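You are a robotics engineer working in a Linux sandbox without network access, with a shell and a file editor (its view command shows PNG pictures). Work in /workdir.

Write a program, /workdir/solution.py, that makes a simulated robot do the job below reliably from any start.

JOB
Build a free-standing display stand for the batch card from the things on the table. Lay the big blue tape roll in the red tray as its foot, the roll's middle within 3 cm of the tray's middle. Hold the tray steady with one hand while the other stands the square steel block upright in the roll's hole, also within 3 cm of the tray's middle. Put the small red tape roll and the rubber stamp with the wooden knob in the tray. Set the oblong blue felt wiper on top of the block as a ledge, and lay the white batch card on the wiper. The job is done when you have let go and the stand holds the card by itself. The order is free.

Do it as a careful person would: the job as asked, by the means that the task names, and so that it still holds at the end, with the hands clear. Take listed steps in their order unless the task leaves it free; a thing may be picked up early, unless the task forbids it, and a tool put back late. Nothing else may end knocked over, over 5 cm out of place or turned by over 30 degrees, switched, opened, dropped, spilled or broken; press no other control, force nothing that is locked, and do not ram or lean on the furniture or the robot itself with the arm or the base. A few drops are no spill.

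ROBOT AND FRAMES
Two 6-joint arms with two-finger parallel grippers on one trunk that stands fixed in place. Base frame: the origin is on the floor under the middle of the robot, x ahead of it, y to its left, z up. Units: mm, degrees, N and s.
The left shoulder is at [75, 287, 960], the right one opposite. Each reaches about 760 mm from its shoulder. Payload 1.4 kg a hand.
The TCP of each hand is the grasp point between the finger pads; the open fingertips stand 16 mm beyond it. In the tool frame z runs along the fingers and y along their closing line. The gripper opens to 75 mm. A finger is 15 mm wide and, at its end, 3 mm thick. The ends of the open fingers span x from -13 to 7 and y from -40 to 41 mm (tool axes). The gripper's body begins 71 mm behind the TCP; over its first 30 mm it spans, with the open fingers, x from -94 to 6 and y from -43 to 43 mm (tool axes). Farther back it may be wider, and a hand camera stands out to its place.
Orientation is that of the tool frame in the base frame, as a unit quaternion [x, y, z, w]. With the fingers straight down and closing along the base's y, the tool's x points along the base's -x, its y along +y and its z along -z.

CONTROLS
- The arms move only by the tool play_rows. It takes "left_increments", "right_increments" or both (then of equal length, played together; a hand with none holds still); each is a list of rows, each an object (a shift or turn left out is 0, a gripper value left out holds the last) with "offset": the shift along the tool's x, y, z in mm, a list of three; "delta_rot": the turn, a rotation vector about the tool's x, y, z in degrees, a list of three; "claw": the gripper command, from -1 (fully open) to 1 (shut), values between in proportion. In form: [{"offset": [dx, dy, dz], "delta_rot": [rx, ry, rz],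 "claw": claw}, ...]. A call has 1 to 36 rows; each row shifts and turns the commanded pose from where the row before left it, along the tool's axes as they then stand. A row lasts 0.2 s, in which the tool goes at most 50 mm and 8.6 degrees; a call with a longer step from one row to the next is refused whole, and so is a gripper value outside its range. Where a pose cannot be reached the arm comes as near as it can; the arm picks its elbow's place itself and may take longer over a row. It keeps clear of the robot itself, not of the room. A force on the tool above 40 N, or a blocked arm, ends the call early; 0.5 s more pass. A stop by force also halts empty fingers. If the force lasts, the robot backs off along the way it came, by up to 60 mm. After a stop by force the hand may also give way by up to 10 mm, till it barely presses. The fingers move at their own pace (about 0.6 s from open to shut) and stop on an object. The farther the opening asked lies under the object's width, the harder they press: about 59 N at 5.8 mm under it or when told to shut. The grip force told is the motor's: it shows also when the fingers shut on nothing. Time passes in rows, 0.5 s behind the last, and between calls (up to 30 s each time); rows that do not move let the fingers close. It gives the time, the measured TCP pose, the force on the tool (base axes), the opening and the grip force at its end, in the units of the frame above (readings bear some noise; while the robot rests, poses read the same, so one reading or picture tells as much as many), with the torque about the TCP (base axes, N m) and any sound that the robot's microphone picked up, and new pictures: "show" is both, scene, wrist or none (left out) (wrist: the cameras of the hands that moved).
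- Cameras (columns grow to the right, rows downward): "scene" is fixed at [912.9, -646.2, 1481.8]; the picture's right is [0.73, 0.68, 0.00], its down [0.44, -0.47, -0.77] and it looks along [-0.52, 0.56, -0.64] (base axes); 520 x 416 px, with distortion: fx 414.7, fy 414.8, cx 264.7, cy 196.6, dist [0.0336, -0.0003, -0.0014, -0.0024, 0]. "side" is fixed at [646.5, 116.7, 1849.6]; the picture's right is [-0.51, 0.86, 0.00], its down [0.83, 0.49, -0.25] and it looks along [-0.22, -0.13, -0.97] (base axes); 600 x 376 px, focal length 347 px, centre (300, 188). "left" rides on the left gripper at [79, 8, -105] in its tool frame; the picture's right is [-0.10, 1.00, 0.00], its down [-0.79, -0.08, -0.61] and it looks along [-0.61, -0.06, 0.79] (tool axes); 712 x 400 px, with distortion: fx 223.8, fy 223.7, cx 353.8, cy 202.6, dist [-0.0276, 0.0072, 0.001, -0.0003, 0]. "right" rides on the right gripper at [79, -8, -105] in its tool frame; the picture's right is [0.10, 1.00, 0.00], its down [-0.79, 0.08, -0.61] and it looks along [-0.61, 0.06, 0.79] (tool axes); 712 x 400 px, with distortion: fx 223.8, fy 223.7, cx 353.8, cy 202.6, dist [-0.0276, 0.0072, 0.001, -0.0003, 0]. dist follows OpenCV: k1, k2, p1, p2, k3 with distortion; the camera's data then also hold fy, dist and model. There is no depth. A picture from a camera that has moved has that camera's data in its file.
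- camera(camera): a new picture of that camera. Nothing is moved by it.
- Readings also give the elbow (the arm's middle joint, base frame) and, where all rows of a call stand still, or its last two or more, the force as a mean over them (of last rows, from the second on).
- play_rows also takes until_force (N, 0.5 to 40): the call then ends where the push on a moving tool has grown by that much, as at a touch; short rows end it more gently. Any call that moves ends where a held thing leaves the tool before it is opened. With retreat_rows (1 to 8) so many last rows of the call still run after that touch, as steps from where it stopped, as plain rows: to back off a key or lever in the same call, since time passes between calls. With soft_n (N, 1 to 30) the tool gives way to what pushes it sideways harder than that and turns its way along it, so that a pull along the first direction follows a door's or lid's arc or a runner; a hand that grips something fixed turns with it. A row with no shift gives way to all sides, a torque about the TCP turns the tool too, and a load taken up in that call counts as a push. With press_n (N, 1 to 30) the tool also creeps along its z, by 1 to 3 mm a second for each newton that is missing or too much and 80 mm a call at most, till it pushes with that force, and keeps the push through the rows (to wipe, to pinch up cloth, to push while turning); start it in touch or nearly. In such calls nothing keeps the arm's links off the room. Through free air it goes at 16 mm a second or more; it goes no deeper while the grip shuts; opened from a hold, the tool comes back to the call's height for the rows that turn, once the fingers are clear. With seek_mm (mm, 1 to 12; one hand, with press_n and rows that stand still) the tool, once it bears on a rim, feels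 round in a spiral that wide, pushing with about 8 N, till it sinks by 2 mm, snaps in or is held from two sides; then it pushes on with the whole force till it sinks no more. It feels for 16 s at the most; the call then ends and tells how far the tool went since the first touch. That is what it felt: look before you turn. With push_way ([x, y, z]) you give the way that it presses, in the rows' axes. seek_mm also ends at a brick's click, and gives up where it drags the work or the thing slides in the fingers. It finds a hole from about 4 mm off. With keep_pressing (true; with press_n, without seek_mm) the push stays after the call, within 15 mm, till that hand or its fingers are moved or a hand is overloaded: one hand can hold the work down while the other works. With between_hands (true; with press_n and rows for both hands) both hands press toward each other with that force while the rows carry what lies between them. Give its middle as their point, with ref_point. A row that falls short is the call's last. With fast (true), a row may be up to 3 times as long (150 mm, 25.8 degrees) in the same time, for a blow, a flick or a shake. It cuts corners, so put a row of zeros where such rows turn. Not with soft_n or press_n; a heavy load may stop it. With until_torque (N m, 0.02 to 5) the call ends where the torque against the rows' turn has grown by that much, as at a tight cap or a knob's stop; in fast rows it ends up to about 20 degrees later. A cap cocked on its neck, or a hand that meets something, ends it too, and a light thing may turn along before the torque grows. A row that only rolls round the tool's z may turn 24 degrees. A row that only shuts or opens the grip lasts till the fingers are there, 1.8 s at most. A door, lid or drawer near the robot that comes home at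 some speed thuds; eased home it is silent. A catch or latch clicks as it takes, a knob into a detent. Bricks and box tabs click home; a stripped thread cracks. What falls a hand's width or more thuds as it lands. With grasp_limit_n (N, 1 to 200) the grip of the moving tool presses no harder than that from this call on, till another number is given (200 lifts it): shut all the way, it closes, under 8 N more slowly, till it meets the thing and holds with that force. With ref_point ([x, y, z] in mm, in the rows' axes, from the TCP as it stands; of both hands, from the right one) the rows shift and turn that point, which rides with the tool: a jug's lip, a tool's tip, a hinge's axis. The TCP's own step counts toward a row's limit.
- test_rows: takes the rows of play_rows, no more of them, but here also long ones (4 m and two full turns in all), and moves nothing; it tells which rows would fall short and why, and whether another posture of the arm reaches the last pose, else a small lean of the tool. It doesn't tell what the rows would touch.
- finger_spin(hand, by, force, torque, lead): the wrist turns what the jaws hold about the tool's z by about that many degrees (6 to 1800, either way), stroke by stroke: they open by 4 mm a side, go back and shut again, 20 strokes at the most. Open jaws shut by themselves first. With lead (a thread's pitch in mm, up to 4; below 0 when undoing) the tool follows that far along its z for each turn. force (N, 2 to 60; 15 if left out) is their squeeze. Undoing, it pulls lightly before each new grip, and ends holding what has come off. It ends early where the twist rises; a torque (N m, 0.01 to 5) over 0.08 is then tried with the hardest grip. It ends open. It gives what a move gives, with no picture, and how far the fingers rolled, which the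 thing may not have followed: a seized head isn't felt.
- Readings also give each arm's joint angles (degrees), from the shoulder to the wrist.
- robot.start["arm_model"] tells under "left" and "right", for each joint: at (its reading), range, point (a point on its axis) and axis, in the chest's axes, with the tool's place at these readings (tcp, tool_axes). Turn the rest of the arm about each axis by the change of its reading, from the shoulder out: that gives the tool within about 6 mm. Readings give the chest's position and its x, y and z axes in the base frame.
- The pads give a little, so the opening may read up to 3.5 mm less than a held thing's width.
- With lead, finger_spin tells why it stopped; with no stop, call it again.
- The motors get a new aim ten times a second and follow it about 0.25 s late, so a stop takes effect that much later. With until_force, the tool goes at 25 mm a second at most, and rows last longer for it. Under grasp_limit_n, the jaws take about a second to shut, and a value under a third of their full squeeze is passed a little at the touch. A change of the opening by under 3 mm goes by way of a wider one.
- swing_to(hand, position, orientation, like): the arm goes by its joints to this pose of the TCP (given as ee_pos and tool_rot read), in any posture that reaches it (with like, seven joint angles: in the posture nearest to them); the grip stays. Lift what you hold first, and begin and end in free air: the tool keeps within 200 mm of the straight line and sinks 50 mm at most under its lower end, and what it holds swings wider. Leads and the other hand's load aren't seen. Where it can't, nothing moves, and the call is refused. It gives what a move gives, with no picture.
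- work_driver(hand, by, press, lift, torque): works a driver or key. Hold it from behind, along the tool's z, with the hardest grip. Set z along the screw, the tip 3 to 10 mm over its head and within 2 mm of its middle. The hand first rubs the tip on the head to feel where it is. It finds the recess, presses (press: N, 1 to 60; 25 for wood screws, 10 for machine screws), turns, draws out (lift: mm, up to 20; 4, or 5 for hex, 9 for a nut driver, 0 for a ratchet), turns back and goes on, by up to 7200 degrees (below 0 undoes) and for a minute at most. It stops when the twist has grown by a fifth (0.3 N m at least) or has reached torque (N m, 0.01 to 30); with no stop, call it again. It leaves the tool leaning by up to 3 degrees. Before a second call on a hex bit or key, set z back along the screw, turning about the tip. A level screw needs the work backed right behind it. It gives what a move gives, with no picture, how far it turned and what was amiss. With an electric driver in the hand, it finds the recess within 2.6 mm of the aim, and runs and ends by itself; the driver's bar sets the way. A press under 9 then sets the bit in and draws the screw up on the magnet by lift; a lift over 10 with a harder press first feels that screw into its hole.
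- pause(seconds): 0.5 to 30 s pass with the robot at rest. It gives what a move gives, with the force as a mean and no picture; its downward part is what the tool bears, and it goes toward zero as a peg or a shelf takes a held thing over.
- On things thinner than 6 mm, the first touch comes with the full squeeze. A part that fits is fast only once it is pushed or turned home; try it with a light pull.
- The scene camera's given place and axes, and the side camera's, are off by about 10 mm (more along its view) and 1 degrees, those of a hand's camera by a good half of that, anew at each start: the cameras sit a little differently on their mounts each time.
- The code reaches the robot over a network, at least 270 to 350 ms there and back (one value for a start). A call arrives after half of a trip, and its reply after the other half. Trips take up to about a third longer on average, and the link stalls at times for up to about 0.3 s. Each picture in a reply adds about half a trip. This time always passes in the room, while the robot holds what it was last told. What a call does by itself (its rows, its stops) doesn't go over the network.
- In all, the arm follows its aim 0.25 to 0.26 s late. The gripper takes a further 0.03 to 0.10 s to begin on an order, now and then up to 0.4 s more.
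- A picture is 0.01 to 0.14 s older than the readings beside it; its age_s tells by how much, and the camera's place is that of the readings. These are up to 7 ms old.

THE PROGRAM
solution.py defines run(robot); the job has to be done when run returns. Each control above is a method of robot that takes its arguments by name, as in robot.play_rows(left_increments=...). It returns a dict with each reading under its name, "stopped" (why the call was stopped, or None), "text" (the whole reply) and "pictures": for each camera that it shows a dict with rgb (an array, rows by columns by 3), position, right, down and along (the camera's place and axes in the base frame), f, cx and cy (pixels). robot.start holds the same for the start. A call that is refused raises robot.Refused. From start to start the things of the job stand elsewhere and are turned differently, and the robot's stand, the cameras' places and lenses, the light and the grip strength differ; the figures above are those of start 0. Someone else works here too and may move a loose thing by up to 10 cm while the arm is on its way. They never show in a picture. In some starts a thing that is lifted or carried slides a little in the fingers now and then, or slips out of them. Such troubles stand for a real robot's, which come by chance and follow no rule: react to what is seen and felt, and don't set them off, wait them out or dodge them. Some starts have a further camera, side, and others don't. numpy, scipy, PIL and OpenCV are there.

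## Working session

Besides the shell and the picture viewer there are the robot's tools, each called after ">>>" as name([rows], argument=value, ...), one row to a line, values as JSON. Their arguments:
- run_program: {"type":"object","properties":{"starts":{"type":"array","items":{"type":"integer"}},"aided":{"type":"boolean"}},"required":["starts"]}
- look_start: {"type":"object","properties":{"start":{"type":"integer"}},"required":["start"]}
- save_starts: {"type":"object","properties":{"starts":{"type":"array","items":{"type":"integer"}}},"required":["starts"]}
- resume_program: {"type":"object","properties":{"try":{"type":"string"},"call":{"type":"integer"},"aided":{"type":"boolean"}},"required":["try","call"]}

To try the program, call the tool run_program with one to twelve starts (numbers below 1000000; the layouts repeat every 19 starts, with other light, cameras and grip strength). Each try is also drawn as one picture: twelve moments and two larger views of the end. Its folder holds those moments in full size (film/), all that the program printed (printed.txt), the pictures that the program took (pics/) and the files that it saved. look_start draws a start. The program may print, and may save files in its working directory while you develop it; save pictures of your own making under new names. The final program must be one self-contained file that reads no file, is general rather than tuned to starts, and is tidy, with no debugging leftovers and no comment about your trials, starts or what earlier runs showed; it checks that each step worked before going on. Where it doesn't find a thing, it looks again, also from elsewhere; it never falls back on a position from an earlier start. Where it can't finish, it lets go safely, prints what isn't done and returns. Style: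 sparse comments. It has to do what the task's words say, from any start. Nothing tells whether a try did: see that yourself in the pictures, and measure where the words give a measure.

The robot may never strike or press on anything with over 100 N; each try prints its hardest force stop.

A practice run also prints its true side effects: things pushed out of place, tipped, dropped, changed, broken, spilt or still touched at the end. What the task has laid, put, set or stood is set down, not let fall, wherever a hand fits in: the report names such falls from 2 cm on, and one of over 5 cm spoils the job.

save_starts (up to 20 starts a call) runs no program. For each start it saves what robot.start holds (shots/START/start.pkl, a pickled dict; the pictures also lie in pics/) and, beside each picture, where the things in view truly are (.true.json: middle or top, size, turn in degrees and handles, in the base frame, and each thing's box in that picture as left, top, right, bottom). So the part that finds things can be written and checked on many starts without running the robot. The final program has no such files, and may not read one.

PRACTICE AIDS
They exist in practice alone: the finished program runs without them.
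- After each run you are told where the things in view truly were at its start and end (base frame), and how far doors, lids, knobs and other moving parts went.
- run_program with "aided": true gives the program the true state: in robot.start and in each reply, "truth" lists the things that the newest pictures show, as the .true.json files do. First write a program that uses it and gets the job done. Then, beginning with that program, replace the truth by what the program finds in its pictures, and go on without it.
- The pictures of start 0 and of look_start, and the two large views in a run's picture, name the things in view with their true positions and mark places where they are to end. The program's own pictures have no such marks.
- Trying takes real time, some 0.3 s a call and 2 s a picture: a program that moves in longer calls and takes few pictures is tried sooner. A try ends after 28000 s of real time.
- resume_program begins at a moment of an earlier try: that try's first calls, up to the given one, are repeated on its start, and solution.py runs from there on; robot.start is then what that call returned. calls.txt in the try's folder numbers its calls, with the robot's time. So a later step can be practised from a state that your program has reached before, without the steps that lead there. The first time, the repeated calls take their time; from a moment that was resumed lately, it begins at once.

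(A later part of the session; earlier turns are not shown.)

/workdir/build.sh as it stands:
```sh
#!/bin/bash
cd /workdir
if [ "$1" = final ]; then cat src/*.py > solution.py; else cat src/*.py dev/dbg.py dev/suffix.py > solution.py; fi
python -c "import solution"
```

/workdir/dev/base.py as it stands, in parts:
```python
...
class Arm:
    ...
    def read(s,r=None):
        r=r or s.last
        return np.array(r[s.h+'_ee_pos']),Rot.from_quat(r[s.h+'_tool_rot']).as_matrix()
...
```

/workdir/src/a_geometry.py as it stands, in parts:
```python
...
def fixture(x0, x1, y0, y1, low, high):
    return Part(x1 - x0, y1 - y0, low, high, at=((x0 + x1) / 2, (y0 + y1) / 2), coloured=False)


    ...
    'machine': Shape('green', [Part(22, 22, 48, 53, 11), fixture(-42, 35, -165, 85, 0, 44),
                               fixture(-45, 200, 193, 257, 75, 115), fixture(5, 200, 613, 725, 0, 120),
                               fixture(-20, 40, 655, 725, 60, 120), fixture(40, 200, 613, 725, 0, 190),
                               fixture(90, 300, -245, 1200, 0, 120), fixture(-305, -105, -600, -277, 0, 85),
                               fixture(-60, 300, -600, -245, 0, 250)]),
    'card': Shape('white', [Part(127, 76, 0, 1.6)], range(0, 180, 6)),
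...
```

```bash
cd /workdir && cat src/b_vision.py
```

```text
# Pictures.

HUES = {'red': (-23, -15, 8, 18), 'blue': (190, 200, 290, 335), 'wood': (0, 14, 39, 46), 'green': (95, 110, 160, 175)}


class View:
    def __init__(self, camera, picture):
        self.camera = camera
        self.image = np.asarray(picture['rgb'], np.float32)
        self.focal = np.array([picture['f'], picture.get('fy', picture['f'])])
        self.centre = np.array([picture['cx'], picture['cy']])
        self.distortion = picture.get('dist', np.zeros(5))
        self.pose = np.eye(4)
        self.free = np.pad(np.ones(np.array(self.image.shape[:2]) - 8, np.float32), 4)
        pixels = self.image[::4, ::4].reshape(-1, 3)
        low, high = pixels.min(1), pixels.max(1)
        grey = np.vstack([pixels[(low > 50) & (high < 240) & (low > 0.55 * high)], np.ones((50, 3))])
        self.white = 255 * np.median(grey / grey.mean(1, keepdims=True), 0)
        self.maps = {}

    def project(self, points):
        x, y, z = np.moveaxis((points - self.pose[:3, 3]) @ self.pose[:3, :3], -1, 0)
        x, y = (np.where(z > 10, np.clip(v / np.maximum(z, 10), -2.5, 2.5), 2.5) for v in (x, y))
        k1, k2, p1, p2, k3 = self.distortion
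        r = x * x + y * y
        gain = 1 + r * (k1 + r * (k2 + r * k3)) + 2 * (p1 * y + p2 * x)
        return np.stack([x * gain + p2 * r, y * gain + p1 * r], -1) * self.focal + self.centre

    def trace(self, points, steps):
        """Pixels, outward normals and lengths of pieces of outline."""
        pixels = self.project(points)
        along = (self.project(points + steps * 0.01) - pixels) * 100
        length = np.minimum(norm(along, axis=1), 8) * (sample(self.free, pixels) > 0.99)
        return pixels, unit(along[:, ::-1] * [-1, 1]), length

    def cover(self, spheres):
        spheres = spheres[(spheres[:, :3] - self.pose[:3, 3]) @ self.pose[:3, 2] > 15]
        if len(spheres):
            angles = np.arange(8) * np.pi / 4
            ring = np.c_[np.cos(angles), np.sin(angles)] @ self.pose[:3, :2].T
            pixels = self.project(spheres[:, None, :3] + (spheres[:, None, 3:] + 2) * ring)
            cv2.fillConvexPoly(self.free, cv2.convexHull(pixels.reshape(-1, 2).round().astype(np.int32)), 0)

    def likeness(self, colour, rgb):
        hue, saturation, value = cv2.split(cv2.cvtColor((rgb / self.white).astype(np.float32), cv2.COLOR_RGB2HSV))
        if colour == 'dark':
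            return ramp(value, 0.36, 0.26)
        if colour == 'white':
            return ramp(value, 0.5, 0.7) * ramp(saturation, 0.36, 0.26)
        a, b, c, d = HUES[colour]
        hue = (hue - a) % 360 + a
        return ramp(hue, a, b) * ramp(hue, d, c) * ramp(saturation, 0.24, 0.4) * ramp(value, 0.03, 0.09)

    def map(self, colour, blur=0):
        """How much each pixel looks like the colour; for steel, the direction of its edge (angle doubled)."""
        if (colour, blur) not in self.maps:
            if blur:
                result = cv2.GaussianBlur(self.map(colour), (0, 0), blur)
            elif colour == 'steel':
                smooth = cv2.GaussianBlur(self.image, (0, 0), 0.7)
                gx, gy = (cv2.Sobel(smooth, -1, *order, scale=1 / 8) for order in ((1, 0), (0, 1)))
                xx, yy, xy = (cv2.GaussianBlur(g.mean(2), (0, 0), 0.8) for g in (gx * gx, gy * gy, gx * gy))
                floor = 4 + 0.25 * cv2.GaussianBlur(xx + yy, (0, 0), 2.5)
                result = np.dstack([xx - yy, 2 * xy]) / (xx + yy + floor)[..., None]
            else:
                result = self.likeness(colour, self.image)
            self.maps[colour, blur] = result
        return self.maps[colour, blur]

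    def support(self, colour, pixels, normals, blur=0):
        """How much the picture looks like such a thing's outline there, up to 1."""
        step = normals * (1.5 + blur)
        if colour in HUES:
            return sample(self.map(colour, blur), pixels - step) - sample(self.map(colour, blur), pixels + step)
        field = sample(self.map('steel', blur), pixels)
        x, y = np.moveaxis(normals, -1, 0)
        along = field[..., 0] * (x * x - y * y) + field[..., 1] * 2 * x * y
        askew = np.abs(field[..., 1] * (x * x - y * y) - field[..., 0] * 2 * x * y)
        edge = np.maximum(along - 0.5 * askew, -0.25) * (1.35 + 0.3 * blur)
        return edge if colour == 'steel' else edge * sample(self.map(colour, blur), pixels - 1.5 * step)

    def nearest_edges(self, colour, pixels, normals, reach):
        """How far along each normal the outline lies, and where there is one."""
        offsets = np.arange(-reach - 3, reach + 3.1, 0.5)
        line = pixels[:, None] + normals[:, None] * offsets[:, None]
        sideways = (normals[:, ::-1] * [-1, 1])[:, None]
        spread = (-1, 0, 1) if colour in HUES else (-2.4, -1.2, 0, 1.2, 2.4)
        profile = np.mean([sample(self.image, line + k * sideways) for k in spread], 0)
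        change = norm(profile[:, 7:-5] - profile[:, 5:-7], axis=2)
        score = np.sqrt(change)
        if colour != 'steel':
            like = self.likeness(colour, profile)
            inside, outside = like[:, :-12] + like[:, 2:-10], like[:, 12:] + like[:, 10:-2]
            score *= np.maximum(inside - outside, 0) if colour in HUES else inside / 2
        peak = (change[:, 1:-1] >= change[:, 2:]) & (change[:, 1:-1] > change[:, :-2])
        score, offsets = score[:, 1:-1] * peak, offsets[7:-7]
        row, best = np.arange(len(score)), (score * np.exp(-0.5 * (offsets / reach)**2)).argmax(1)
        a, b, c = (change[row, best + k] for k in range(3))
        return offsets[best] + np.clip(0.25 * (c - a) / (np.abs(2 * b - a - c) + 1e-6), -0.3, 0.3), score[row, best] > 2


def ramp(values, zero, one):
    return np.clip((values - zero) / (one - zero), 0, 1)


def sample(image, pixels):
    flat = pixels.reshape(-1, 2).astype(np.float32)
    table = np.pad(flat, ((0, 256 - len(flat) % 256), (0, 0))).reshape(-1, 256, 2)
    values = cv2.remap(image, table, None, cv2.INTER_LINEAR, borderMode=cv2.BORDER_REPLICATE)
    return values.reshape((-1,) + image.shape[2:])[:len(flat)].reshape(pixels.shape[:-1] + image.shape[2:])


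class Fit:
    """A shape's outline laid on a picture, starting from a pose with a known spread."""

    def __init__(self, world, view, name, frame, spread):
        self.world, self.view, self.name, self.frame = world, view, name, frame
        self.colour = SHAPES[name].colour
        self.spread = spread + np.diag(MODEL_ERROR**2)
        self.twist = np.zeros(6)
        self.quality = self.surprise = 0.0
        self.in_view = self.outline()
        if self.in_view:
            self.refine(self.search())

    def outline(self):
        frame = nudged(self.frame, self.twist)
        points, self.pixels, self.normals, self.length, self.share = self.world.outline(self.view, self.name, frame)
        if len(points) < 10 or self.length.sum() < 20 or self.share < 0.15:
            return False
        levers = points - frame[:3, 3]
        moves = [np.cross(axis, levers) * DEG for axis in np.eye(3)] + list(np.eye(3))
        self.flow = np.stack([self.view.project(points + 0.01 * move) - self.pixels for move in moves], -1) * 100
        self.slopes = np.einsum('ni,nij->nj', self.normals, self.flow)
        return True

    def search(self):
        root = np.linalg.cholesky(self.spread)
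        play = np.sqrt(((self.slopes @ root)**2).sum(1).mean())
        draws = np.random.default_rng(0).normal(size=(1500, 6)) * np.linspace(0, 1, 1500)[:, None]**0.25
        scale, best = 1.5, np.zeros(6)
        while scale * play > 2.5:
            tries = best + scale * draws
            few = slice(None, None, 1 + len(self.pixels) // 70)
            pixels = self.pixels[few] + np.tensordot(tries @ root.T - self.twist, self.flow[few], (1, 2))
            support = self.view.support(self.colour, pixels, self.normals[few], min(int(scale * play / 7), 5))
            best = tries[np.argmax(np.average(support, 1, self.length[few]) - 0.003 * (tries**2).sum(1))]
            self.twist = root @ best
            if not self.outline():
                break
            scale *= 0.4
        return play

    def refine(self, play):
        stiffness = inv(self.spread)
        for reach in (10, 6, 4, 3, 3) if play > 6 and self.colour in HUES else (4, 3, 3):
            if not self.outline():
                return
            offsets, found = self.view.nearest_edges(self.colour, self.pixels, self.normals, reach)
            aims = offsets + self.slopes @ self.twist
            trust = found * self.length / (2 + self.length.sum() / 150)
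            for tolerance in (reach / 2, reach / 3, reach / 4):
                weights = trust / (1 + ((aims - self.slopes @ self.twist) / tolerance)**2)**2
                # Blur and glare may swell or shrink the whole outline.
                weighted = (self.slopes - weights @ self.slopes / (weights.sum() + 10)).T * weights
                self.information, self.evidence = weighted @ self.slopes, weighted @ aims
                self.twist = solve(stiffness + self.information, self.evidence)
        close = found & (np.abs(aims - self.slopes @ self.twist) < 1 + 0.5 * np.abs(self.flow[..., 3:]).max((1, 2)))
        support = self.view.support(self.colour, self.pixels + self.normals * offsets[:, None], self.normals)
        self.good = close * ramp(support, 0.1, 0.4)
        self.quality = np.average(self.good, weights=self.length)
        self.surprise = self.twist @ stiffness @ self.twist


# What is known of the room.

MODEL_ERROR = np.array([0.2, 0.2, 0.2, 0.5, 0.5, 0.5])
ON_TABLE = np.array([0, 0, 0.8, 1, 1, 0])
FALLEN = np.array([0.8, 0.8, 0.8, 1, 1, 0.6])
IN_HAND = np.array([0.6, 1, 0.6, 0.6, 0.3, 0.6])
JOINT_PLAY = np.array([0.25, 0.2, 0.25, 0.35, 0.35, 0.35])
BENCH = (330, 800, -680, 600)


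class World:
    """A Kalman filter over the things' poses and the errors of the cameras and arms."""

    def __init__(self, start):
        self.value, self.parent, self.slot = {}, {}, {}
        self.covariance = np.zeros((0, 0))
        self.joints = {hand: read_joints(start, hand) for hand in SIDE}
        self.gap = {hand: start[hand + '_finger_gap'] for hand in SIDE}
        self.load = dict.fromkeys(SIDE, 0.0)
        self.mount = {hand: inv(read_pose(start, hand)) @ camera_pose(start['pictures'][hand]) for hand in SIDE}
        self.views, self.seen, self.missed, self.fallen = [], set(), set(), set()
        for hand in SIDE:
            self.add_arm(hand)
            self.put(hand + ' camera', self.mount[hand], [0.35, 0.35, 0.35, 5, 3, 5], hand)
            self.put(hand + ' fingers', np.eye(4), np.zeros(6), hand)

    def add_arm(self, hand):
        self.put(hand + ' base', shift(300, 300 * SIDE[hand], 960), [0.3, 0.3, 0.3, 8, 8, 8])
        self.put(hand + ' offsets', np.zeros(6), [0.6, 1, 1.7, 3, 1.5, 2.3])
        self.put(hand + ' play', np.zeros(6), JOINT_PLAY)
        self.put(hand + ' give', np.zeros(6), np.full(6, 0.15))
        self.put(hand, np.eye(4), [0.2, 0.2, 0.2, 5, 5, 5], hand + ' wrist')
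        # The joints' offsets turn the hand much more than they shift it.
        frames = links(hand, [0, 30, 80, 50, 0, 0])
        mix = np.eye(len(self.covariance))
        mix[self.slot[hand + ' base'], self.slot[hand + ' offsets']][3:] = -joint_twists(frames, frames[-1][:3, 3]).T[3:]
        self.covariance = mix @ self.covariance @ mix.T

    def put(self, name, value, sigma, parent=None):
        if name not in self.slot:
            self.slot[name] = slice(len(self.covariance), len(self.covariance) + 6)
            self.covariance = np.pad(self.covariance, (0, 6))
        self.value[name], self.parent[name] = value, parent
        self.covariance[self.slot[name]] = self.covariance[:, self.slot[name]] = 0
        self.loosen(name, sigma)
        self.frames = {}

    def loosen(self, name, sigma):
        self.covariance[self.slot[name], self.slot[name]] += np.diag(np.square(sigma))

    def freedom(self, name):
        if self.parent.get(name):
            return IN_HAND
        return (FALLEN if name in self.fallen else ON_TABLE) * [1, 1, len(SHAPES[name].yaws) > 1, 1, 1, 1]

    def forget(self, name):
        del self.value[name], self.parent[name]
        self.frames = {}

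    def solids(self):
        return [name for name in SHAPES if name in self.value and SHAPES[name].parts]

    def distance(self, points, names):
        nearest = np.full(points.shape[:-1], 999.0)
        for name in names:
            local = apply(inv(self.frame(name)), points)
            for part in SHAPES[name].parts:
                nearest = np.minimum(nearest, part.distance(local))
        return nearest

    def joint_errors(self, hand, q):
        give = self.value[hand + ' give'] * sag(hand, q) * self.load[hand] if self.load[hand] else 0
        return self.value[hand + ' offsets'] + self.value[hand + ' play'] + give

    def base(self, hand):
        return self.value[hand + ' base'] @ shift(-300, -300 * SIDE[hand], -960)

    def links(self, hand, q):
        """Where the links and the tool truly are when the joints read q."""
        frames = [self.base(hand) @ frame for frame in links(hand, q + self.joint_errors(hand, q))]
        return frames[:6] + [frames[6] @ self.value[hand]]

    def joints_for(self, hand, tool):
        q = joints_for(hand, inv(self.base(hand)) @ tool @ inv(self.value[hand]))
        return q - self.joint_errors(hand, q)

    def spheres(self, hand, frames=None, gap=None):
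        frames = frames or self.links(hand, self.joints[hand])
        return [placed(frames[link], group) for link, group in arm_pieces(hand, gap or self.gap[hand])]

    def frame(self, name):
        if name is None:
            return np.eye(4)
        if name not in self.frames:
            self.frames[name] = (self.links(name, self.joints[name])[6] if name in SIDE
                                 else self.frame(self.parent[name]) @ self.value[name])
        return self.frames[name]

    def jacobian(self, name, point):
        """How a frame turns, and shifts at the point, with each number of the state."""
        result = np.zeros((6, len(self.covariance)))
        while name:
            frame = self.frame(name)
            axes = frame[:3, :3] @ self.value[name][:3, :3].T
            result[:, self.slot[name]] = np.block([[axes, 0 * axes],
                                                   [np.cross(axes.T, point - frame[:3, 3]).T * DEG, axes]])
            if name in SIDE:
                twists = joint_twists(self.links(name, self.joints[name]), point).T
                result[:, self.slot[name + ' offsets']] = result[:, self.slot[name + ' play']] = twists
                result[:, self.slot[name + ' give']] = twists * sag(name, self.joints[name]) * self.load[name]
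            name = name + ' base' if name in SIDE else self.parent[name]
        return result

    def sense(self, reply):
        for hand in SIDE:
            self.gap[hand] = reply[hand + '_finger_gap']
            self.track(hand, read_pose(reply, hand))

    def track(self, hand, tool):
        q, play = joints_for(hand, tool), hand + ' play'
        kept = np.exp(-np.abs(q - self.joints[hand]).max() / 25)
        self.value[play] = self.value[play] * kept
        self.covariance[self.slot[play]] *= kept
        self.covariance[:, self.slot[play]] *= kept
        self.loosen(play, JOINT_PLAY * np.sqrt(1 - kept**2))
        self.joints[hand], self.frames = q, {}

    def outline(self, view, name, frame):
        shape, eye = SHAPES[name], view.pose[None, :3, 3]
        _, points, steps, rim = shape.outline(apply(inv(frame), eye))
        points, sizes = apply(frame, points), norm(steps, axis=1)
        pixels, normals, length = view.trace(points, steps @ frame[:3, :3].T)
        shown = length > 0
        behind = points + unit(points - eye) * 300 * rim[:, None]
        for other in {name, *self.solids()} if shape.parts and shown.any() else ():
            back = inv(frame if other == name else self.frame(other))
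            ends = apply(back, behind if SHAPES[other].colour == shape.colour else points)
            for part in SHAPES[other].parts[:1 if other == name == 'machine' else None]:
                if part.coloured or other != name:
                    shown &= ~part.hides(apply(back, eye)[0], ends)
        return points[shown], pixels[shown], normals[shown], length[shown], sizes[shown].sum() / (sizes.sum() + 1e-9)

    def observe(self, view, name):
        camera, frame = view.camera + ' camera', self.frame(name)
        view.pose = self.frame(camera)
        relative = self.jacobian(name, frame[:3, 3]) - self.jacobian(camera, frame[:3, 3])
        fit = Fit(self, view, name, frame, relative @ self.covariance @ relative.T)
        if not fit.in_view:
            return
        if name in THINGS and (fit.quality < 0.7 or fit.surprise > 20):
            sigma = 12 * self.freedom(name)
            slack = relative[:, self.slot[name]] * sigma
            moved = Fit(self, view, name, frame, fit.spread + slack @ slack.T)
            clear = moved.share > 0.35 and moved.length.sum() > (60 if fit.colour in HUES else 200)
            better = moved.quality > fit.quality + (0.2 if fit.surprise < 20 else -0.05)
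            if clear and better and moved.quality > 0.65 and moved.surprise < 20:
                self.loosen(name, sigma)
                fit = moved
        if fit.quality > 0.5 and fit.surprise < 30:
            self.absorb(relative, fit)
            view.pose = self.frame(camera)
            self.seen.add((name, view.camera))
        elif fit.share > 0.5:
            self.missed.add(name)
        return fit

    def absorb(self, relative, fit):
        cross = self.covariance @ relative.T
        gain = cross @ inv(np.eye(6) + fit.information @ (relative @ cross + np.diag(MODEL_ERROR**2)))
        change = gain @ fit.evidence
        self.covariance -= gain @ fit.information @ cross.T
        self.covariance = (self.covariance + self.covariance.T) / 2
        for name, value in self.value.items():
            step = change[self.slot[name]]
            self.value[name] = value + step if value.ndim == 1 else nudged(value, step)
        self.frames = {}

    def look(self, pictures):
        self.seen, self.missed = set(), set()
        self.views = [View(camera, picture) for camera, picture in pictures.items()]
        for hand in SIDE.keys() & pictures.keys():
            self.track(hand, camera_pose(pictures[hand]) @ inv(self.mount[hand]))
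        known = [name for name in THINGS if name in self.value]
        for name in known:
            self.loosen(name, self.freedom(name) * (1 if self.parent[name] in SIDE else 0.3))
        for view in self.views:
            if view.camera + ' camera' not in self.value:
                self.put(view.camera + ' camera', camera_pose(pictures[view.camera]), [0.7, 0.7, 0.7, 9, 9, 10])
            if self.gap.get(view.camera, 0) > 74:
                self.observe(view, view.camera + ' fingers')
            view.pose = self.frame(view.camera + ' camera')
            for hand in SIDE:
                for group in self.spheres(hand)[:3 if hand == view.camera else None]:
                    view.cover(group)
            for name in known:
                self.observe(view, name)

    def candidates(self, name, views, rest, region):
        """The poses in the region at which the views look most like the thing."""
        shape = SHAPES[name]
        x, y = grid(np.arange(*region[:2], 5.0), np.arange(*region[2:], 5.0))
        spots = np.c_[x, y, 0 * x]
        middle = apply(rest, np.array([[0, 0, shape.height / 2]]))
        spots = spots[self.distance(spots + middle, set(self.solids()) - {name}) > 8]
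        if shape.colour != 'steel':
            probes = shape.edges[::len(shape.edges) // 16, :3]
            like = sum(weight * sample(v.map(shape.colour, 1) * v.free,
                                       v.project(apply(rest, probes * [size, size, 1]) + spots[:, None])).mean(1)
                       for v in views for size, weight in ((0.7, 1), (1.8, -0.8 * (shape.colour in HUES))))
            spots = spots[np.argsort(-like)[:1500 if shape.colour in HUES else 8000]]
        scores = np.zeros((len(shape.yaws), len(spots)))
        for view in views:
            near = np.nonzero(np.abs(view.project(spots + rest[:3, 3]) / view.centre - 1).max(1) < 1.2)[0]
            for k, yaw in enumerate(shape.yaws):
                frame = turn(z=yaw) @ rest
                which, points, steps, _ = shape.outline(apply(inv(frame), view.pose[:3, 3] - spots[near]), 3)
                pixels, normals, length = view.trace(apply(frame, points) + spots[near][which], steps @ frame[:3, :3].T)
                support = view.support(shape.colour, pixels, normals, 1)
                scores[k, near] += (np.bincount(which, support * length, len(near))
                                    / (np.bincount(which, length, len(near)) + 15))
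        best, found = scores.max(0), []
        for _ in range(6):
            i = best.argmax()
            found.append(shift(*spots[i]) @ turn(z=shape.yaws[scores[:, i].argmax()]) @ rest)
            best[norm(spots - spots[i], axis=1) < 20] = -np.inf
        return found

    def judge(self, name, views, frame, doubt):
        """How strongly the views speak for the thing being about there, and its best pose."""
        spread = np.diag(np.square(doubt * np.maximum(self.freedom(name), [0, 0, 0, 0, 0, 0.5]) + 0.3))
        fits = [fit for fit in (Fit(self, view, name, frame, spread) for view in views) if fit.in_view]
        votes = [(fit.quality - 0.45) * fit.share * min(fit.length.sum() / 100, 2)**0.5 for fit in fits]
        twist = fits[np.argmax(votes)].twist * (self.freedom(name) > 0) if fits else np.zeros(6)
        return sum(votes), nudged(frame, twist)

    def find(self, name, views, rests, region=BENCH):
        """Searches the views for the thing, unless they show it where it is known to be."""
        least = 0.15
        if name in self.value:
            vote = self.judge(name, views, self.frame(name), 2)[0]
            if vote > 0.3:
                return
            least = max(vote, 0) + 0.3
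        vote, frame = max((self.judge(name, views, frame, 6 if self.solids() else 18) for rest in rests
                           for frame in self.candidates(name, views, rest, region)), key=lambda result: result[0])
        if vote > least:
            self.put(name, frame, np.zeros(6))
            self.loosen(name, 10 * self.freedom(name))
            for view in self.views:
                self.observe(view, name)


def camera_pose(picture):
    frame = shift(*picture['position'])
    frame[:3, :3] = Rotation.from_matrix(np.array([picture[k] for k in ('right', 'down', 'along')]).T).as_matrix()
    return frame
```

```bash
cd /workdir && cat src/c_arm.py src/d_plan.py
```

```text
# Moving an arm.

OPEN = 75.0
HEAVY = 5.0
FRICTION = np.array([0.18, 0, 0.48, 0.35, 0.3, 0.28])


class Trouble(Exception):
    """A step did not go as planned."""


class Arm:
    """Steers one arm by its joints, leading them by their friction and by their sag under a load."""

    def __init__(self, robot, world, hand):
        self.robot, self.world, self.hand = robot, world, hand
        self.command, self.command_known = read_pose(robot.start, hand), True
        self.posture = list(robot.start[hand + '_joint angles'])
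        self.held = None
        self.settle()

    def settle(self):
        self.aim, self.heading, self.bias = self.world.joints[self.hand], np.zeros(6), np.zeros(6)

    def tool(self):
        return self.world.links(self.hand, self.aim)[6]

    def slipped(self):
        return self.held and self.world.gap[self.hand] < HANDLING[self.held].width[0] / 2

    def check(self, reply):
        self.world.sense(reply)
        self.posture = list(reply[self.hand + '_joint angles'])
        if reply['stopped']:
            self.command, self.command_known = read_pose(reply, self.hand), False
            self.settle()
            raise Trouble(reply['stopped'])
        if self.slipped():
            self.settle()
            raise Trouble(f'the {self.held} has left the fingers')

    def play(self, rows, **options):
        for first in range(0, len(rows), 36):
            self.check(self.robot.play_rows(**{self.hand + '_increments': rows[first:first + 36]}, **options))

    def glide(self, commands, gap=None):
        rows = []
        for command in commands:
            offset, rotation = step_between(self.command, command)
            count = int(max(norm(offset) / 48, norm(rotation) / 8.4)) + 1
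            for _ in range(count):
                rows.append({'offset': (offset / count).tolist(), 'delta_rot': (rotation / count).tolist()})
                self.command = self.command @ pose(np.r_[rotation, offset] / count)
        if gap:
            rows[0]['claw'] = 1 - 2 * gap / OPEN
        self.play(rows + [{}] * (4 if gap else 1))

    def swing(self, command):
        try:
            reply = self.robot.swing_to(hand=self.hand, position=command[:3, 3].tolist(), like=self.posture,
                                        orientation=Rotation.from_matrix(command[:3, :3]).as_quat().tolist())
        except self.robot.Refused:
            return self.glide([command])
        self.command, self.command_known = command, True
        self.check(reply)

    def command_for(self, q, load):
        give = sag(self.hand, q)
        friction = FRICTION + np.abs(give) * [0, 2.1 + 0.1 * load, 0.05 * load, 0, 0, 0]
        q = q + self.heading * friction + self.bias - load * give
        return links(self.hand, np.clip(q, JOINT_LOW - [0, 0, 5, 0, 0, 0], JOINT_HIGH))[6]

    def follow(self, path, load=None, gap=None, touching=False):
        before = self.world.load[self.hand]
        load = before if load is None else load
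        commands = []
        for k, q in enumerate(path):
            travel = q - self.aim
            self.heading = np.clip(self.heading + travel / 0.12, -1, 1)
            memory = 60 if load > HEAVY else 8
            self.bias *= 1 - 1 / (len(path) - k) if load < before else np.exp(-np.abs(travel) / memory)
            commands.append(self.command_for(q, before + (load - before) * (k + 1) / len(path)))
            self.aim = q
        self.world.load[self.hand] = load
        if max(before, load) > HEAVY:
            # Rows count an arm that hangs far under its command as blocked; short swings do not.
            for command in commands[::-3][::-1]:
                self.swing(command)
        else:
            self.glide(commands, gap)
            if not self.command_known:
                self.swing(commands[-1])
        if not touching:
            self.bias += self.aim - self.world.joints[self.hand]
            self.aim = self.world.joints[self.hand]

    def through(self, corners, speed=35, **options):
        """Goes smoothly through joint positions, at so many mm a row."""
        corners = np.vstack([self.aim, corners])
        tools = links(self.hand, corners)[6]
        distance, angle = apart(tools[:-1], tools[1:])
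        marks = np.r_[0, np.cumsum(np.maximum(distance, 6 * angle) + 1e-6)]
        count = int(1.5 * marks[-1] / speed) + 3
        eased = marks[-1] * (1 - np.cos(np.linspace(0, np.pi, count + 1)[1:])) / 2
        self.follow(np.array([np.interp(eased, marks, joint) for joint in corners.T]).T, **options)

    def move(self, tool, speed=15, **options):
        """Goes straight to a true pose of the tool."""
        offset, rotation = step_between(self.tool(), tool)
        corners = self.world.joints_for(self.hand, self.tool() @ pose(np.linspace(0, np.r_[rotation, offset], 6)[1:]))
        self.through(np.clip(corners, JOINT_LOW, JOINT_HIGH), speed, **options)

    def bear(self, load):
        count = int(abs(load - self.world.load[self.hand])) + 1
        self.follow([self.aim] * count, load=load, touching=True)

    def set_gap(self, gap, force=200):
        self.held = None
        self.play([{'claw': 1 - 2 * gap / OPEN}, {}, {}], grasp_limit_n=force)


# Choosing grips, places and ways.

class Handling:
    def __init__(self, support, level, width, opening, weight, force=200):
        self.support, self.level, self.width = support, level, width
        self.opening, self.weight, self.force = opening, weight, force


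HANDLING = {
    'blue roll': Handling('tray', TRAY_FLOOR, (12, 24), 48, 1.3),
    'block': Handling('blue roll', 0, (36, 43), OPEN, 11.2),
    'red roll': Handling('tray', TRAY_FLOOR, (57, 65), OPEN, 0.4, 30),
    'stamp': Handling('tray', TRAY_FLOOR, (26, 35), OPEN, 0.5, 30),
    'wiper': Handling('block', 91, (19, 28), 60, 0.6),
    'card': Handling('wiper', 42, (0.6, 5), 27, 0.1, 15),
    'tray': Handling(None, 0, (0.6, 9), 36, 0, 30),
}
STEPS = ('blue roll', 'block', 'red roll', 'stamp', 'wiper', 'card')
TILTS = np.r_[-10, 0, 10, 20:60:5]
IMPOSSIBLE = 100


def pinch(x, y, z, yaw, tilt, bite):
    """Fingers closing level on a point, which lies `bite` beyond the TCP."""
    return shift(x, y, z) @ turn(z=yaw) @ turn(y=180 - tilt) @ shift(z=-bite)


def grips(name):
    """Tool poses in the thing's frame before and after shutting, their cost, and the thing's equal turns."""
    if name == 'card':
        side, slant, dip, roll = grid([-1, 1], np.arange(-50, 51, 10), [15, 19, 24], [-90, 90])
        corner = turn(z=180 + 31 * side) @ shift(66 - np.abs(slant) / 8, 0, 0.8) @ turn(z=180 + slant)
        return (shift(z=2) @ corner @ turn(y=90 + dip) @ turn(z=roll), corner @ turn(y=90) @ turn(z=roll),
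                (slant / 50)**2 + (dip - 15) / 10, [0, 180])
    side, tilt = grid([-1, 1] if name == 'blue roll' else [0], TILTS)
    height, bite, period = {'blue roll': (19.5, 3, 10), 'red roll': (14.5, 8, 10), 'stamp': (62, 2, 10),
                            'wiper': (32, 4, 180), 'block': (70, 0, 90)}[name]
    tools = pinch(0, 47 * side, height, 0, tilt, bite)
    return tools, tools, ((tilt - 20) / 40)**2, np.arange(0, 360, period)


def tray_grips():
    spots = [(x, 98 * s, 0) for s in (-1, 1) for x in range(-120, 121, 30)]
    spots += [(163 * s, y, 90) for s in (-1, 1) for y in range(-60, 61, 30)]
    spot, flip, tilt = grid(np.arange(len(spots)), [0, 180], TILTS)
    x, y, yaw = np.array(spots)[spot].T
    return pinch(x, y, 38, yaw + flip, tilt, 4), ((tilt - 20) / 40)**2


def backed(tool, distance, name):
    """The tool drawn back from a grip: along the fingers, and upward unless they lie around the card."""
    result = tool.copy()
    result[..., :3, 3] += distance * unit([0, 0, name != 'card'] - tool[..., :3, 2])
    return result


def penalty(share):
    """The cost of having only this share of the wanted margin."""
    return 4 * np.clip(1 - share, 0, 5)**2 + 30 * np.clip(0.3 - share, 0, 2)


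class Planner:
    def __init__(self, world, hand, other_joints=()):
        self.world, self.hand = world, hand
        other = OTHER[hand]
        self.other = np.vstack([group[::2] for q in list(other_joints) or [world.joints[other]]
                                for group in world.spheres(other, world.links(other, q))])

    def strain(self, tools):
        q = self.world.joints_for(self.hand, tools)
        margin = np.minimum(q - JOINT_LOW, JOINT_HIGH - q) / [20, 20, 20, 10, 20, 15]
        return ((3 * np.maximum(1 - margin, 0)**2 + IMPOSSIBLE * (margin < 0)).sum(-1)
                + 0.5 * (q[..., 4] / 90)**2 + 0.3 * (q[..., 5] / 90)**2)

    def crowding(self, q, gap, target=None, room=1.0):
        """The cost of what the arm, and what it holds, come near at these joint positions."""
        world, frames = self.world, self.world.links(self.hand, q)
        groups = world.spheres(self.hand, frames, gap)
        fingers, body = np.concatenate(groups[:2], -2), np.concatenate(groups[2:-1], -2)
        held = [name for name in world.solids() if world.parent[name] == self.hand]
        names = set(world.solids()) - set(held)
        checks = [(fingers, names - {target}, 10, 7), (body, names, 18, 0)]
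        checks += [(placed(shift(z=12 * (room == 1)) @ frames[6] @ world.value[name], SHAPES[name].spheres), names, 10, 0)
                   for name in held]
        cost = 0
        for spheres, obstacles, margin, allowance in checks:
            centres, radii = spheres[..., :3], spheres[..., 3]
            cost += penalty((world.distance(centres, obstacles) - radii).min(-1) / (margin * room))
            cost += penalty((centres[..., 2] - radii - TABLE + allowance).min(-1) / (margin * room))
            few = spheres[..., ::3 if spheres is not body else 1, :]
            gaps = (cdist(few[..., :3].reshape(-1, 3), self.other[:, :3]) - self.other[:, 3]).min(1)
            cost += penalty((gaps.reshape(few.shape[:-1]) - few[..., 3]).min(-1) / 60)
        return cost

    def access(self, tools, name):
        return sum(weight * self.crowding(self.world.joints_for(self.hand, backed(tools, distance, name)),
                                          HANDLING[name].opening, name)
                   for distance, weight in ((0, 1), (25, 0.6), (60, 0.4)))

    def reach(self, tools, name):
        return self.strain(tools) + self.strain(shift(z=40) @ tools) + self.strain(backed(tools, 50, name)) / 2

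    def best(self, tools, cost, name):
        """The number and the cost of the best of these tool poses."""
        bound = cost + self.reach(tools, name)
        order = np.argsort(bound)[:6000]
        choice, least = order[0], IMPOSSIBLE
        for batch in np.array_split(order, len(order) // 300 + 1):
            if bound[batch[0]] < least:
                total = bound[batch] + self.access(tools[batch], name)
                if total.min() < least:
                    choice, least = batch[total.argmin()], total.min()
        return choice, least

    def places(self, name):
        """Where the thing may end, in its support's frame, and the cost of each place."""
        world, handling = self.world, HANDLING[name]
        spots, cost = np.zeros((1, 3)), np.zeros(1)
        if name == 'blue roll':
            spots = np.stack(grid([-8, 0, 8], [-8, 0, 8], [0]), 1)
            cost = norm(spots, axis=1) / 6
        elif handling.support == 'tray':
            spots = np.stack(grid(np.arange(-120, 121, 12), np.arange(-52, 53, 13), [15]), 1)
            room = world.distance(apply(world.frame('tray'), spots), set(world.solids()) - {name}) - 34
            keep = np.argsort(-room)[:50]
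            spots, cost = spots[keep], penalty(room[keep] / 14)
        spot, yaw = grid(np.arange(len(spots)), np.arange(0, 360, 10 if len(spots) > 9 else 5))
        return shift(spots[spot, 0], spots[spot, 1], handling.level) @ turn(z=yaw), cost[spot]

    def transfer(self, name):
        """The best grip for taking the thing and setting it down: cost, tool before and after shutting, at the end."""
        before, after, cost, turns = grips(name)
        turns = turn(z=np.array(turns))
        tools = self.world.frame(name) @ turns @ before[:, None]
        cost = cost[:, None] + self.reach(tools, name)
        within = cost < IMPOSSIBLE
        if within.any():
            cost[within] += self.access(tools[within], name)
        turns, cost = turns[cost.argmin(1)], cost.min(1)
        places, place_cost = self.places(name)
        ends = (self.world.frame(HANDLING[name].support) @ places @ after[:, None]).reshape(-1, 4, 4)
        choice, least = self.best(ends, (cost[:, None] + place_cost).ravel(), name)
        grip = choice // len(places)
        return least, turns[grip] @ before[grip], turns[grip] @ after[grip], ends[choice]

    def place(self, name):
        places, cost = self.places(name)
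        tools = self.world.frame(HANDLING[name].support) @ places @ inv(self.world.value[name])
        choice, least = self.best(tools, cost, name)
        if least >= IMPOSSIBLE:
            raise Trouble(f'no way to set the {name} down')
        return places[choice]

    def route(self, start, tool, gap):
        """Joint positions that lead to a tool pose, rising and drawing in as far as the things between need."""
        end = np.clip(self.world.joints_for(self.hand, tool), JOINT_LOW, JOINT_HIGH)
        rises = [a * np.array([0, -1, 0, 1, 0, 0]) + b * np.array([0, -0.8, 1, -0.2, 0, 0])
                 for a, b in ((0, 0), (4, 0), (8, 0), (13, 0), (19, 0), (26, 0), (2, 15), (10, 15), (16, 30))]
        routes = np.clip([[start, start + a, end + b, end] for a in rises for b in rises], JOINT_LOW, JOINT_HIGH - 2)
        paths = np.concatenate([np.linspace(routes[:, k], routes[:, k + 1], count, axis=1)
                                for k, count in enumerate((4, 20, 4))], 1)
        lengths = norm(np.diff(links(self.hand, paths)[6][..., :3, 3], axis=1), axis=2)
        crowding = self.crowding(paths, gap, room=2.5)
        cost = (lengths * (1 + crowding[:, 1:] + crowding[:, :-1])).sum(1) + 100 * crowding.max(1)
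        return np.vstack([routes[cost.argmin(), 1:3], end])
```

```bash
cd /workdir && cat src/e_job.py; cat dev/suffix.py
```

```text
# The job.

PARK = (260, 400, 1010, 0, 10)
SURVEY = ((400, 170, 1000, -15, 10), (460, 330, 985, 0, 12), (400, 470, 990, 5, 10))
MOST_TROUBLES = 10


def station(hand, x, y, z, yaw, tilt):
    return pinch(x, y * SIDE[hand], z, yaw * SIDE[hand], tilt, 0)


class Job:
    def __init__(self, robot):
        self.robot = robot
        self.world = World(robot.start)
        self.arms = {hand: Arm(robot, self.world, hand) for hand in SIDE}
        self.fixed = [camera for camera in robot.start['pictures'] if camera not in SIDE]
        self.origin, self.surveys = {}, 0

    def look(self, *cameras):
        self.world.look({camera: self.robot.camera(camera=camera)['pictures'][camera] for camera in cameras})
        return self.world.views

    def sees(self, name):
        return any(seen == name for seen, _ in self.world.seen)

    def confirm(self, name, *cameras):
        self.look(*cameras)
        if name and not self.sees(name):
            self.look(*(camera for camera in (*self.fixed, *SIDE) if camera not in cameras))
            if not self.sees(name):
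                raise Trouble(f'the {name} is not seen where it was')

    def travel(self, hand, tool, gap=None):
        arm = self.arms[hand]
        arm.through(Planner(self.world, hand).route(arm.aim, tool, gap), 22 if arm.held else 40, gap=gap)

    def park(self, hand):
        if apart(self.world.frame(hand), station(hand, *PARK))[0] > 60:
            self.travel(hand, station(hand, *PARK))

    def rests(self, name):
        return [shift(z=TABLE + 30 * (name == 'card' and name not in self.world.fallen))]

    def survey(self):
        """Looks over the bench, from other places each time, and finds what is not where it was."""
        world, views = self.world, []
        sidestep = 45 * np.array([np.sin(-2 * self.surveys), np.sin(-self.surveys), 0, 0, 0])
        self.surveys += 1
        for hand in SIDE:
            for spot in SURVEY:
                self.travel(hand, station(hand, *spot + sidestep), OPEN)
                views += self.look(hand)
            self.park(hand)
        views += self.look(*self.fixed)
        covered = {HANDLING[name].support for name in ('wiper', 'card') if self.in_place(name) and self.sees(name)}
        for name in THINGS:
            if name not in covered:
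                world.find(name, views, self.rests(name))
        if 'tub' not in world.value and 'card' in world.value:
            world.put('tub', world.frame('card') @ shift(z=-30), np.zeros(6))

    def close_in(self, hand, name, target, tolerance, watchers=()):
        """Moves and looks until the tool is at target(), which goes with the named thing."""
        for _ in range(5):
            aimed = target()
            self.arms[hand].move(aimed)
            self.confirm(name, hand, *watchers)
            distance, angle = apart(self.world.frame(hand), target())
            if distance < tolerance and angle < tolerance:
                return
            if apart(aimed, target())[0] > 15:
                raise Trouble(f'the {name} has moved')
        if distance > 2 * tolerance:
            raise Trouble(f'the {hand} hand does not get to its place')

    def grasp(self, hand, name, grip):
        world, arm, handling = self.world, self.arms[hand], HANDLING[name]
        planned = world.frame(name) @ grip
        self.travel(hand, backed(planned, 70, name), handling.opening)
        self.confirm(name, *self.fixed, hand)
        distance, angle = apart(planned, world.frame(name) @ grip)
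        if distance > 20 or angle > 10:
            raise Trouble(f'the {name} has moved')
        try:
            for distance, tolerance in ((32, 4), (0, 2.5)):
                self.close_in(hand, name, lambda: backed(world.frame(name) @ grip, distance, name), tolerance)
            arm.set_gap(0, handling.force)
            if not handling.width[0] < world.gap[hand] < handling.width[1]:
                raise Trouble(f'the fingers missed the {name}')
        except Trouble:
            self.let_go(hand, name)
            raise
        arm.held = name

    def let_go(self, hand, name):
        arm = self.arms[hand]
        arm.set_gap(HANDLING[name].opening)
        arm.move(backed(arm.tool(), 65, name), 12)

    def pick(self, hand, name, before, after):
        world, arm = self.world, self.arms[hand]
        self.grasp(hand, name, before)
        self.origin[name] = world.frame(name)
        world.put(name, inv(after), 3 * IN_HAND, hand)
        arm.bear(HANDLING[name].weight)
        arm.move(shift(z=35) @ arm.tool(), 10)
        self.look(hand)

    def set_down(self, hand, name, support, place):
        world, arm = self.world, self.arms[hand]
        watchers = [OTHER[hand]] if name == 'card' else []

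        def above(height):
            return shift(z=height) @ world.frame(support) @ place @ inv(world.value[name])

        self.travel(hand, above(45))
        self.confirm(support, *self.fixed, hand, *watchers)
        for height, tolerance in ((33, 3), (7, 2)):
            self.close_in(hand, support, lambda: above(height), tolerance, watchers)
        arm.move(above(-1), 5, touching=True)
        arm.bear(0.0)
        world.put(name, world.frame(support) @ place, np.zeros(6))
        world.fallen.discard(name)
        world.loosen(name, 3 * world.freedom(name))
        self.let_go(hand, name)
        self.confirm(name, *self.fixed, hand, *watchers)

    def hold_tray(self, hand, busy):
        tools, cost = tray_grips()
        choice, least = Planner(self.world, hand, busy).best(self.world.frame('tray') @ tools, cost, 'tray')
        if least >= IMPOSSIBLE:
            raise Trouble('there is no way to hold the tray')
        self.grasp(hand, 'tray', tools[choice])
        self.world.loosen('tray', 2 * ON_TABLE)

    def watch(self, hand, name, busy):
        yaw, tilt, distance = grid(np.arange(-90, 91, 10), [45, 55, 65], [120, 150])
        tools = pinch(*self.world.frame(name)[:3, 3] + [0, 0, 40], yaw, tilt, distance) @ shift(-26)
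        choice, _ = Planner(self.world, hand, busy).best(tools, np.abs(tilt - 55) / 10 + distance / 60, name)
        self.travel(hand, tools[choice], OPEN)
        self.look(hand)

    def transfer(self, name):
        world = self.world
        parked = {hand: joints_for(hand, station(hand, *PARK)) for hand in SIDE}
        plans = {hand: Planner(world, hand, [parked[OTHER[hand]]]).transfer(name) for hand in SIDE}
        hand = min(SIDE, key=lambda hand: plans[hand][0])
        other = OTHER[hand]
        cost, before, after, end = plans[hand]
        if cost >= IMPOSSIBLE:
            raise Trouble(f'there is no way to take the {name}')
        busy = [parked[hand], *world.joints_for(hand, np.array([world.frame(name) @ before, end, shift(z=60) @ end]))]
        self.park(other)
        if name == 'block':
            self.park(hand)
            self.hold_tray(other, busy)
        if name == 'card':
            self.park(hand)
            self.watch(other, 'wiper', busy)
        self.pick(hand, name, before, after)
        self.set_down(hand, name, HANDLING[name].support, Planner(world, hand).place(name))
        if name == 'block':
            self.let_go(other, 'tray')

    def free_hands(self):
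        world = self.world
        for hand, arm in sorted(self.arms.items(), key=lambda item: item[1].held == 'tray'):
            name = arm.held
            if name == 'tray':
                self.let_go(hand, name)
            elif arm.slipped():
                arm.held, world.load[hand] = None, 0.0
                world.forget(name)
                world.fallen.add(name)
            elif name:
                arm.bear(HANDLING[name].weight)
                arm.move(shift(z=40) @ arm.tool(), 10)
                self.set_down(hand, name, None, self.origin[name])
        for hand in SIDE:
            self.park(hand)

    def in_place(self, name):
        world, handling = self.world, HANDLING[name]
        if name in world.fallen or not {name, handling.support, 'tray'} <= world.value.keys() or world.parent[name]:
            return False
        frame = inv(world.frame(handling.support)) @ world.frame(name)
        if frame[2, 2] < 0.99 or abs(frame[2, 3] - handling.level) > 8:
            return False
        if name in ('red roll', 'stamp'):
            return (np.abs(frame[:2, 3]) < SHAPES['tray'].parts[0].half[:2]).all()
        return norm(frame[:2, 3]) < 20

    def unfinished(self):
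        return [name for name in STEPS if not self.in_place(name)]

    def build(self):
        self.survey()
        missing = [name for name in THINGS if name not in self.world.value]
        if missing:
            raise Trouble('not found: ' + ', '.join(missing))
        for name in self.unfinished():
            self.transfer(name)
            if not self.in_place(name):
                raise Trouble(f'the {name} is not in its place')
        self.free_hands()
        self.confirm('card', *self.fixed)
        if self.unfinished():
            raise Trouble('the stand has been disturbed')

    def run(self):
        world = self.world
        world.look(self.robot.start['pictures'])
        for name in THINGS[:5]:
            world.find(name, [view for view in world.views if view.camera in self.fixed], self.rests(name))
        for attempt in range(MOST_TROUBLES):
            try:
                if attempt:
                    self.free_hands()
                self.build()
                print('The stand holds the card.')
                return
            except Trouble as trouble:
                print('Trouble:', trouble)
        self.free_hands()
        print('Not done:', ', '.join(self.unfinished()))


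def run(robot):
    Job(robot).run()


# ---- development logging
import pickle, time, copy, traceback, builtins, os
_T={}; _REC=[]; _N=[0]
MOST_TROUBLES=4
def note(*a):
    with open('log.txt','a') as f: builtins.print(*a,file=f)
def print(*a): note('PRINT',*a); builtins.print(*a)
class _Rob:
    def __init__(s,r): s.r=r; s.start=r.start; s.Refused=r.Refused; s.n=0; s.tr(r.start)
    def tr(s,r):
        if r.get('truth'): _T.update({t['name']:t for t in r['truth'] if t['name'] in NAMES})
    def __getattr__(s,k):
        def f(**kw):
            s.n+=1
            if k!='camera': _T.clear()
            try: r=getattr(s.r,k)(**kw)
            except s.Refused as e: note('REFUSED',k,e); raise
            if k=='camera': s.tr(r)
            hs=[h for h in SIDE if h+'_increments' in kw or kw.get('hand')==h]
            odd=[l for l in r['text'].split('\n') if not l.startswith(('time','left_','right_','chest','left joints allow','right joints allow','stops so far','stopped in'))]
            for h in hs:
                a=_J.arms[h]; q=read_joints(r,h)
                note('#%d t%.1f %s %s'%(s.n,r['time'],h,len(kw[h+'_increments']) if k=='play_rows' else 'swing'),'pos',np.array(r[h+'_ee_pos']).round().astype(int),'q',q.round().astype(int),'lag',(a.aim-q).round(1),'mm',links(h,q)[6][:3,3]-links(h,a.aim)[6][:3,3],'F',np.array(r[h+'_force']).round().astype(int),'gap',r[h+'_finger_gap'])
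                _REC.append(dict(n=s.n,h=h,q=q,aim=a.aim.copy(),cmd=joints_for(h,a.command),head=a.heading.copy(),load=_J.world.load[h],held=a.held,bias=a.bias.copy(),k=k,t=r['time']))
            if (odd and k!='camera') or r.get('stopped'): note('  ODD #%d'%s.n,k,r.get('stopped'),odd)
            return r
        return f
_obs=World.observe; _look=World.look; _find=World.find; _judge=World.judge; _Q=[]; _V=[]
def _o(w,v,m):
    f=_obs(w,v,m)
    if f: _Q.append('%s:%s %.2f/%d/%d%s'%(v.camera[:2],m[:5],f.quality,f.length.sum(),f.surprise,'' if (m,v.camera) in w.seen else '!'))
    return f
def _l(w,pics):
    _Q.clear(); _N[0]+=1
    st={k:copy.deepcopy(v) for k,v in w.__dict__.items() if k not in('views',)}
    pickle.dump(dict(state=st,pics={c:dict(p,rgb=cv2.imencode('.png',p['rgb'])[1]) for c,p in pics.items()},truth=dict(_T)),open('look%03d.pkl'%_N[0],'wb'))
    _look(w,pics); note('  L%d'%_N[0],' '.join(_Q))
    if _T: note('     err',fmt(errs(w,_T.values())))
    for v in w.views: cv2.imwrite('L%03d_%s.jpg'%(_N[0],v.camera),overlay(w,v))
def _j(w,*a):
    r=_judge(w,*a); _V.append(r); return r
def _f(w,m,*a,**k):
    t=time.process_time(); _V.clear(); known=m in w.value; r=_find(w,m,*a,**k)
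    note('FIND',m,'was %.2f'%_V[0][0] if known else 'new',[(round(float(s),2),f[:3,3].round().astype(int).tolist(),round(np.degrees(np.arccos(min(f[2,2],1))))) for s,f in sorted(_V[known:],key=lambda r:-r[0])[:4]],'%.1fs'%(time.process_time()-t)); return r
World.observe=_o; World.look=_l; World.find=_f; World.judge=_j
def _wrap(cls,k,show=None):
    g=getattr(cls,k)
    def f(s,*a,**kw):
        t=time.process_time()
        if not show: note('>>',k,[x for x in a if isinstance(x,(str,int,float))])
        r=g(s,*a,**kw)
        if show: note('  ..',k,show(s,a,r),'%.1fs'%(time.process_time()-t))
        return r
    setattr(cls,k,f)
for _k in [k for k,v in vars(Job).items() if callable(v) and k not in('__init__','look','travel','sees','rests','close_in','in_place','holds','unfinished','confirm','park')]: _wrap(Job,_k)
_wrap(Job,'close_in',lambda s,a,r:np.r_[step_between(a[2](),s.world.frame(a[0]))])
_wrap(Planner,'best',lambda s,a,r:(s.hand,a[2],round(float(r[1]),1),'tilt %.0f'%np.degrees(np.arccos(-a[0][r[0]][2,2])),s.world.joints_for(s.hand,a[0][r[0]]).round().astype(int).tolist()))
def run(robot):
    global _J
    _J=Job(_Rob(robot))
    try: _J.run()
    except Exception: note(traceback.format_exc()); raise
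    finally:
        pickle.dump(_REC,open('rec.pkl','wb')); note('END cpu',time.process_time())
        for h in SIDE: note(h,'offsets',_J.world.value[h+' offsets'],'give',_J.world.value[h+' give'].round(2).tolist())
```

```bash
cd /workdir && cp -r src old/src_v2 && cat dev/t2.py dev/load.py dev/dbg.py && python - <<'E'
import re
def sub(f,a,b):
    s=open(f).read(); assert s.count(a)==1,(f,a,s.count(a)); open(f,'w').write(s.replace(a,b))
sub('src/a_geometry.py',"""fixture(-45, 200, 193, 257, 75, 115), fixture(5, 200, 613, 725, 0, 120),
                               fixture(-20, 40, 655, 725, 60, 120), fixture(40, 200, 613, 725, 0, 190),
                               fixture(90, 300, -245, 1200, 0, 120), fixture(-305, -105, -600, -277, 0, 85),
                               fixture(-60, 300, -600, -245, 0, 250)]),""","""fixture(-45, 200, 193, 257, 75, 115), fixture(-20, 45, 650, 728, 55, 125),
                               fixture(42, 200, 613, 725, 0, 190), fixture(90, 300, -245, 1200, 0, 120),
                               fixture(-305, -105, -600, -277, 0, 85), fixture(-60, 300, -600, -245, 0, 250)]),""")
sub('src/d_plan.py',"TILTS = np.r_[-10, 0, 10, 20:60:5]","TILTS = np.r_[-10, 0, 10, 20:70:5]")
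sub('src/d_plan.py',"/ [20, 20, 20, 10, 20, 15]","/ [20, 20, 30, 10, 20, 15]")
E
./build.sh && python dev/t2.py $(seq -s, 0 18) 2>&1 | tail -40
```

```text
exec(open('/workdir/dev/load.py').read())
def tw(s):
    st=tr.start(s); w=World(st)
    for t in tr.truth(s).values():
        m=NAMES.get(t['name'])
        if m: w.put(m,shift(*t['centre'][:2],t['foot_top_z'][0])@turn(z=t['yaw']),np.zeros(6))
    w.put('machine',shift(*w.frame('tub')[:3,3]+[250,-675,0]),np.zeros(6))
    for h in SIDE: w.joints[h]=joints_for(h,station(h,*PARK))
    return w
tilt=lambda T:np.degrees(np.arccos(-T[2,2]))
if __name__=='__main__':
  for s in map(int,sys.argv[1:]):
    w=tw(s); print(s)
    for m in STEPS:
        t0=time.time(); h='left' if w.frame(m)[1,3]>w.frame('tray')[1,3] else 'right'
        P=Planner(w,h); c,b,a,e=P.transfer(m); T=w.frame(m)@b
        print('  %-9s %5.1f'%(m,c),'tilt %2.0f'%tilt(T),w.joints_for(h,T).round(),'r%.1f a%.1f'%(P.reach(T,m),P.access(T,m)),'->',w.joints_for(h,e).round(),'r%.1f a%.1f'%(P.reach(e,m),P.access(e,m)),(inv(w.frame('tray'))@e@inv(a))[:2,3].round(),'%.1fs'%(time.time()-t0))
        if m=='block':
            tools,cost=tray_grips(); i,c=Planner(w,OTHER[h],w.joints_for(h,np.array([T,e,shift(z=60)@e]))).best(w.frame('tray')@tools,cost,'tray')
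            print('  hold      %5.1f'%c,'tilt %2.0f'%tilt(tools[i]),w.joints_for(OTHER[h],w.frame('tray')@tools[i]).round(),tools[i][:2,3].round())
        w.put(m,e@inv(a),np.zeros(6))
import sys,glob,pickle,time
sys.path.insert(0,'/workdir'); sys.path.insert(0,'/workdir/dev')
for _f in sorted(glob.glob('/workdir/src/*.py'))+['/workdir/dev/dbg.py']: exec(compile(open(_f).read(),_f,'exec'))
from sheet import sheet,lab
import tr
NAMES={'reject tray':'tray','masking tape':'blue roll','insulating tape':'red roll','felt wiper':'wiper','rubber stamp':'stamp','height gauge block':'block','batch card':'card','thermal paste tub':'tub'}
np.set_printoptions(precision=1,suppress=True,linewidth=220)
def overlay(w,v,z=1):
    im=cv2.resize(np.ascontiguousarray(v.image[:,:,::-1]).astype(np.uint8),None,fx=z,fy=z,interpolation=cv2.INTER_CUBIC)
    cs,_=cv2.findContours((cv2.resize(v.free,None,fx=z,fy=z)<.5).astype(np.uint8),cv2.RETR_LIST,cv2.CHAIN_APPROX_SIMPLE); cv2.drawContours(im,cs,-1,(120,60,120),1)
    for m in list(THINGS)+[v.camera+' fingers']:
        if m in w.value:
            for p in w.outline(v,m,w.frame(m))[1]: cv2.circle(im,tuple(int(round((a+.5)*z-.5)) for a in p),1 if z>1 or v.camera in SIDE else 0,(0,255,0) if (m,v.camera) in w.seen else (0,255,255),-1)
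    return im
def errs(w,truth):
    o={}
    for t in truth:
        m=NAMES.get(t['name'])
        if m in w.value:
            F=w.frame(m); c=apply(F,np.array([[0,0,SHAPES[m].height/2]]))[0]; per={'block':90}.get(m,180)
            dy=(np.degrees(np.arctan2(F[1,0],F[0,0]))-t.get('yaw',0)+per/2)%per-per/2 if len(SHAPES[m].yaws)>1 else 0
            o[m]=np.r_[c-t['centre'],dy]
    return o
def fmt(o): return ' '.join('%s(%.0f,%.0f,%.0f|%.0f)'%(m[:5],*e) for m,e in o.items())
Traceback (most recent call last):
  File "/workdir/dev/t2.py", line 12, in <module>
    for s in map(int,sys.argv[1:]):
             ~~~^^^^^^^^^^^^^^^^^^
ValueError: invalid literal for int() with base 10: '0,1,2,3,4,5,6,7,8,9,10,11,12,13,14,15,16,17,18'
```

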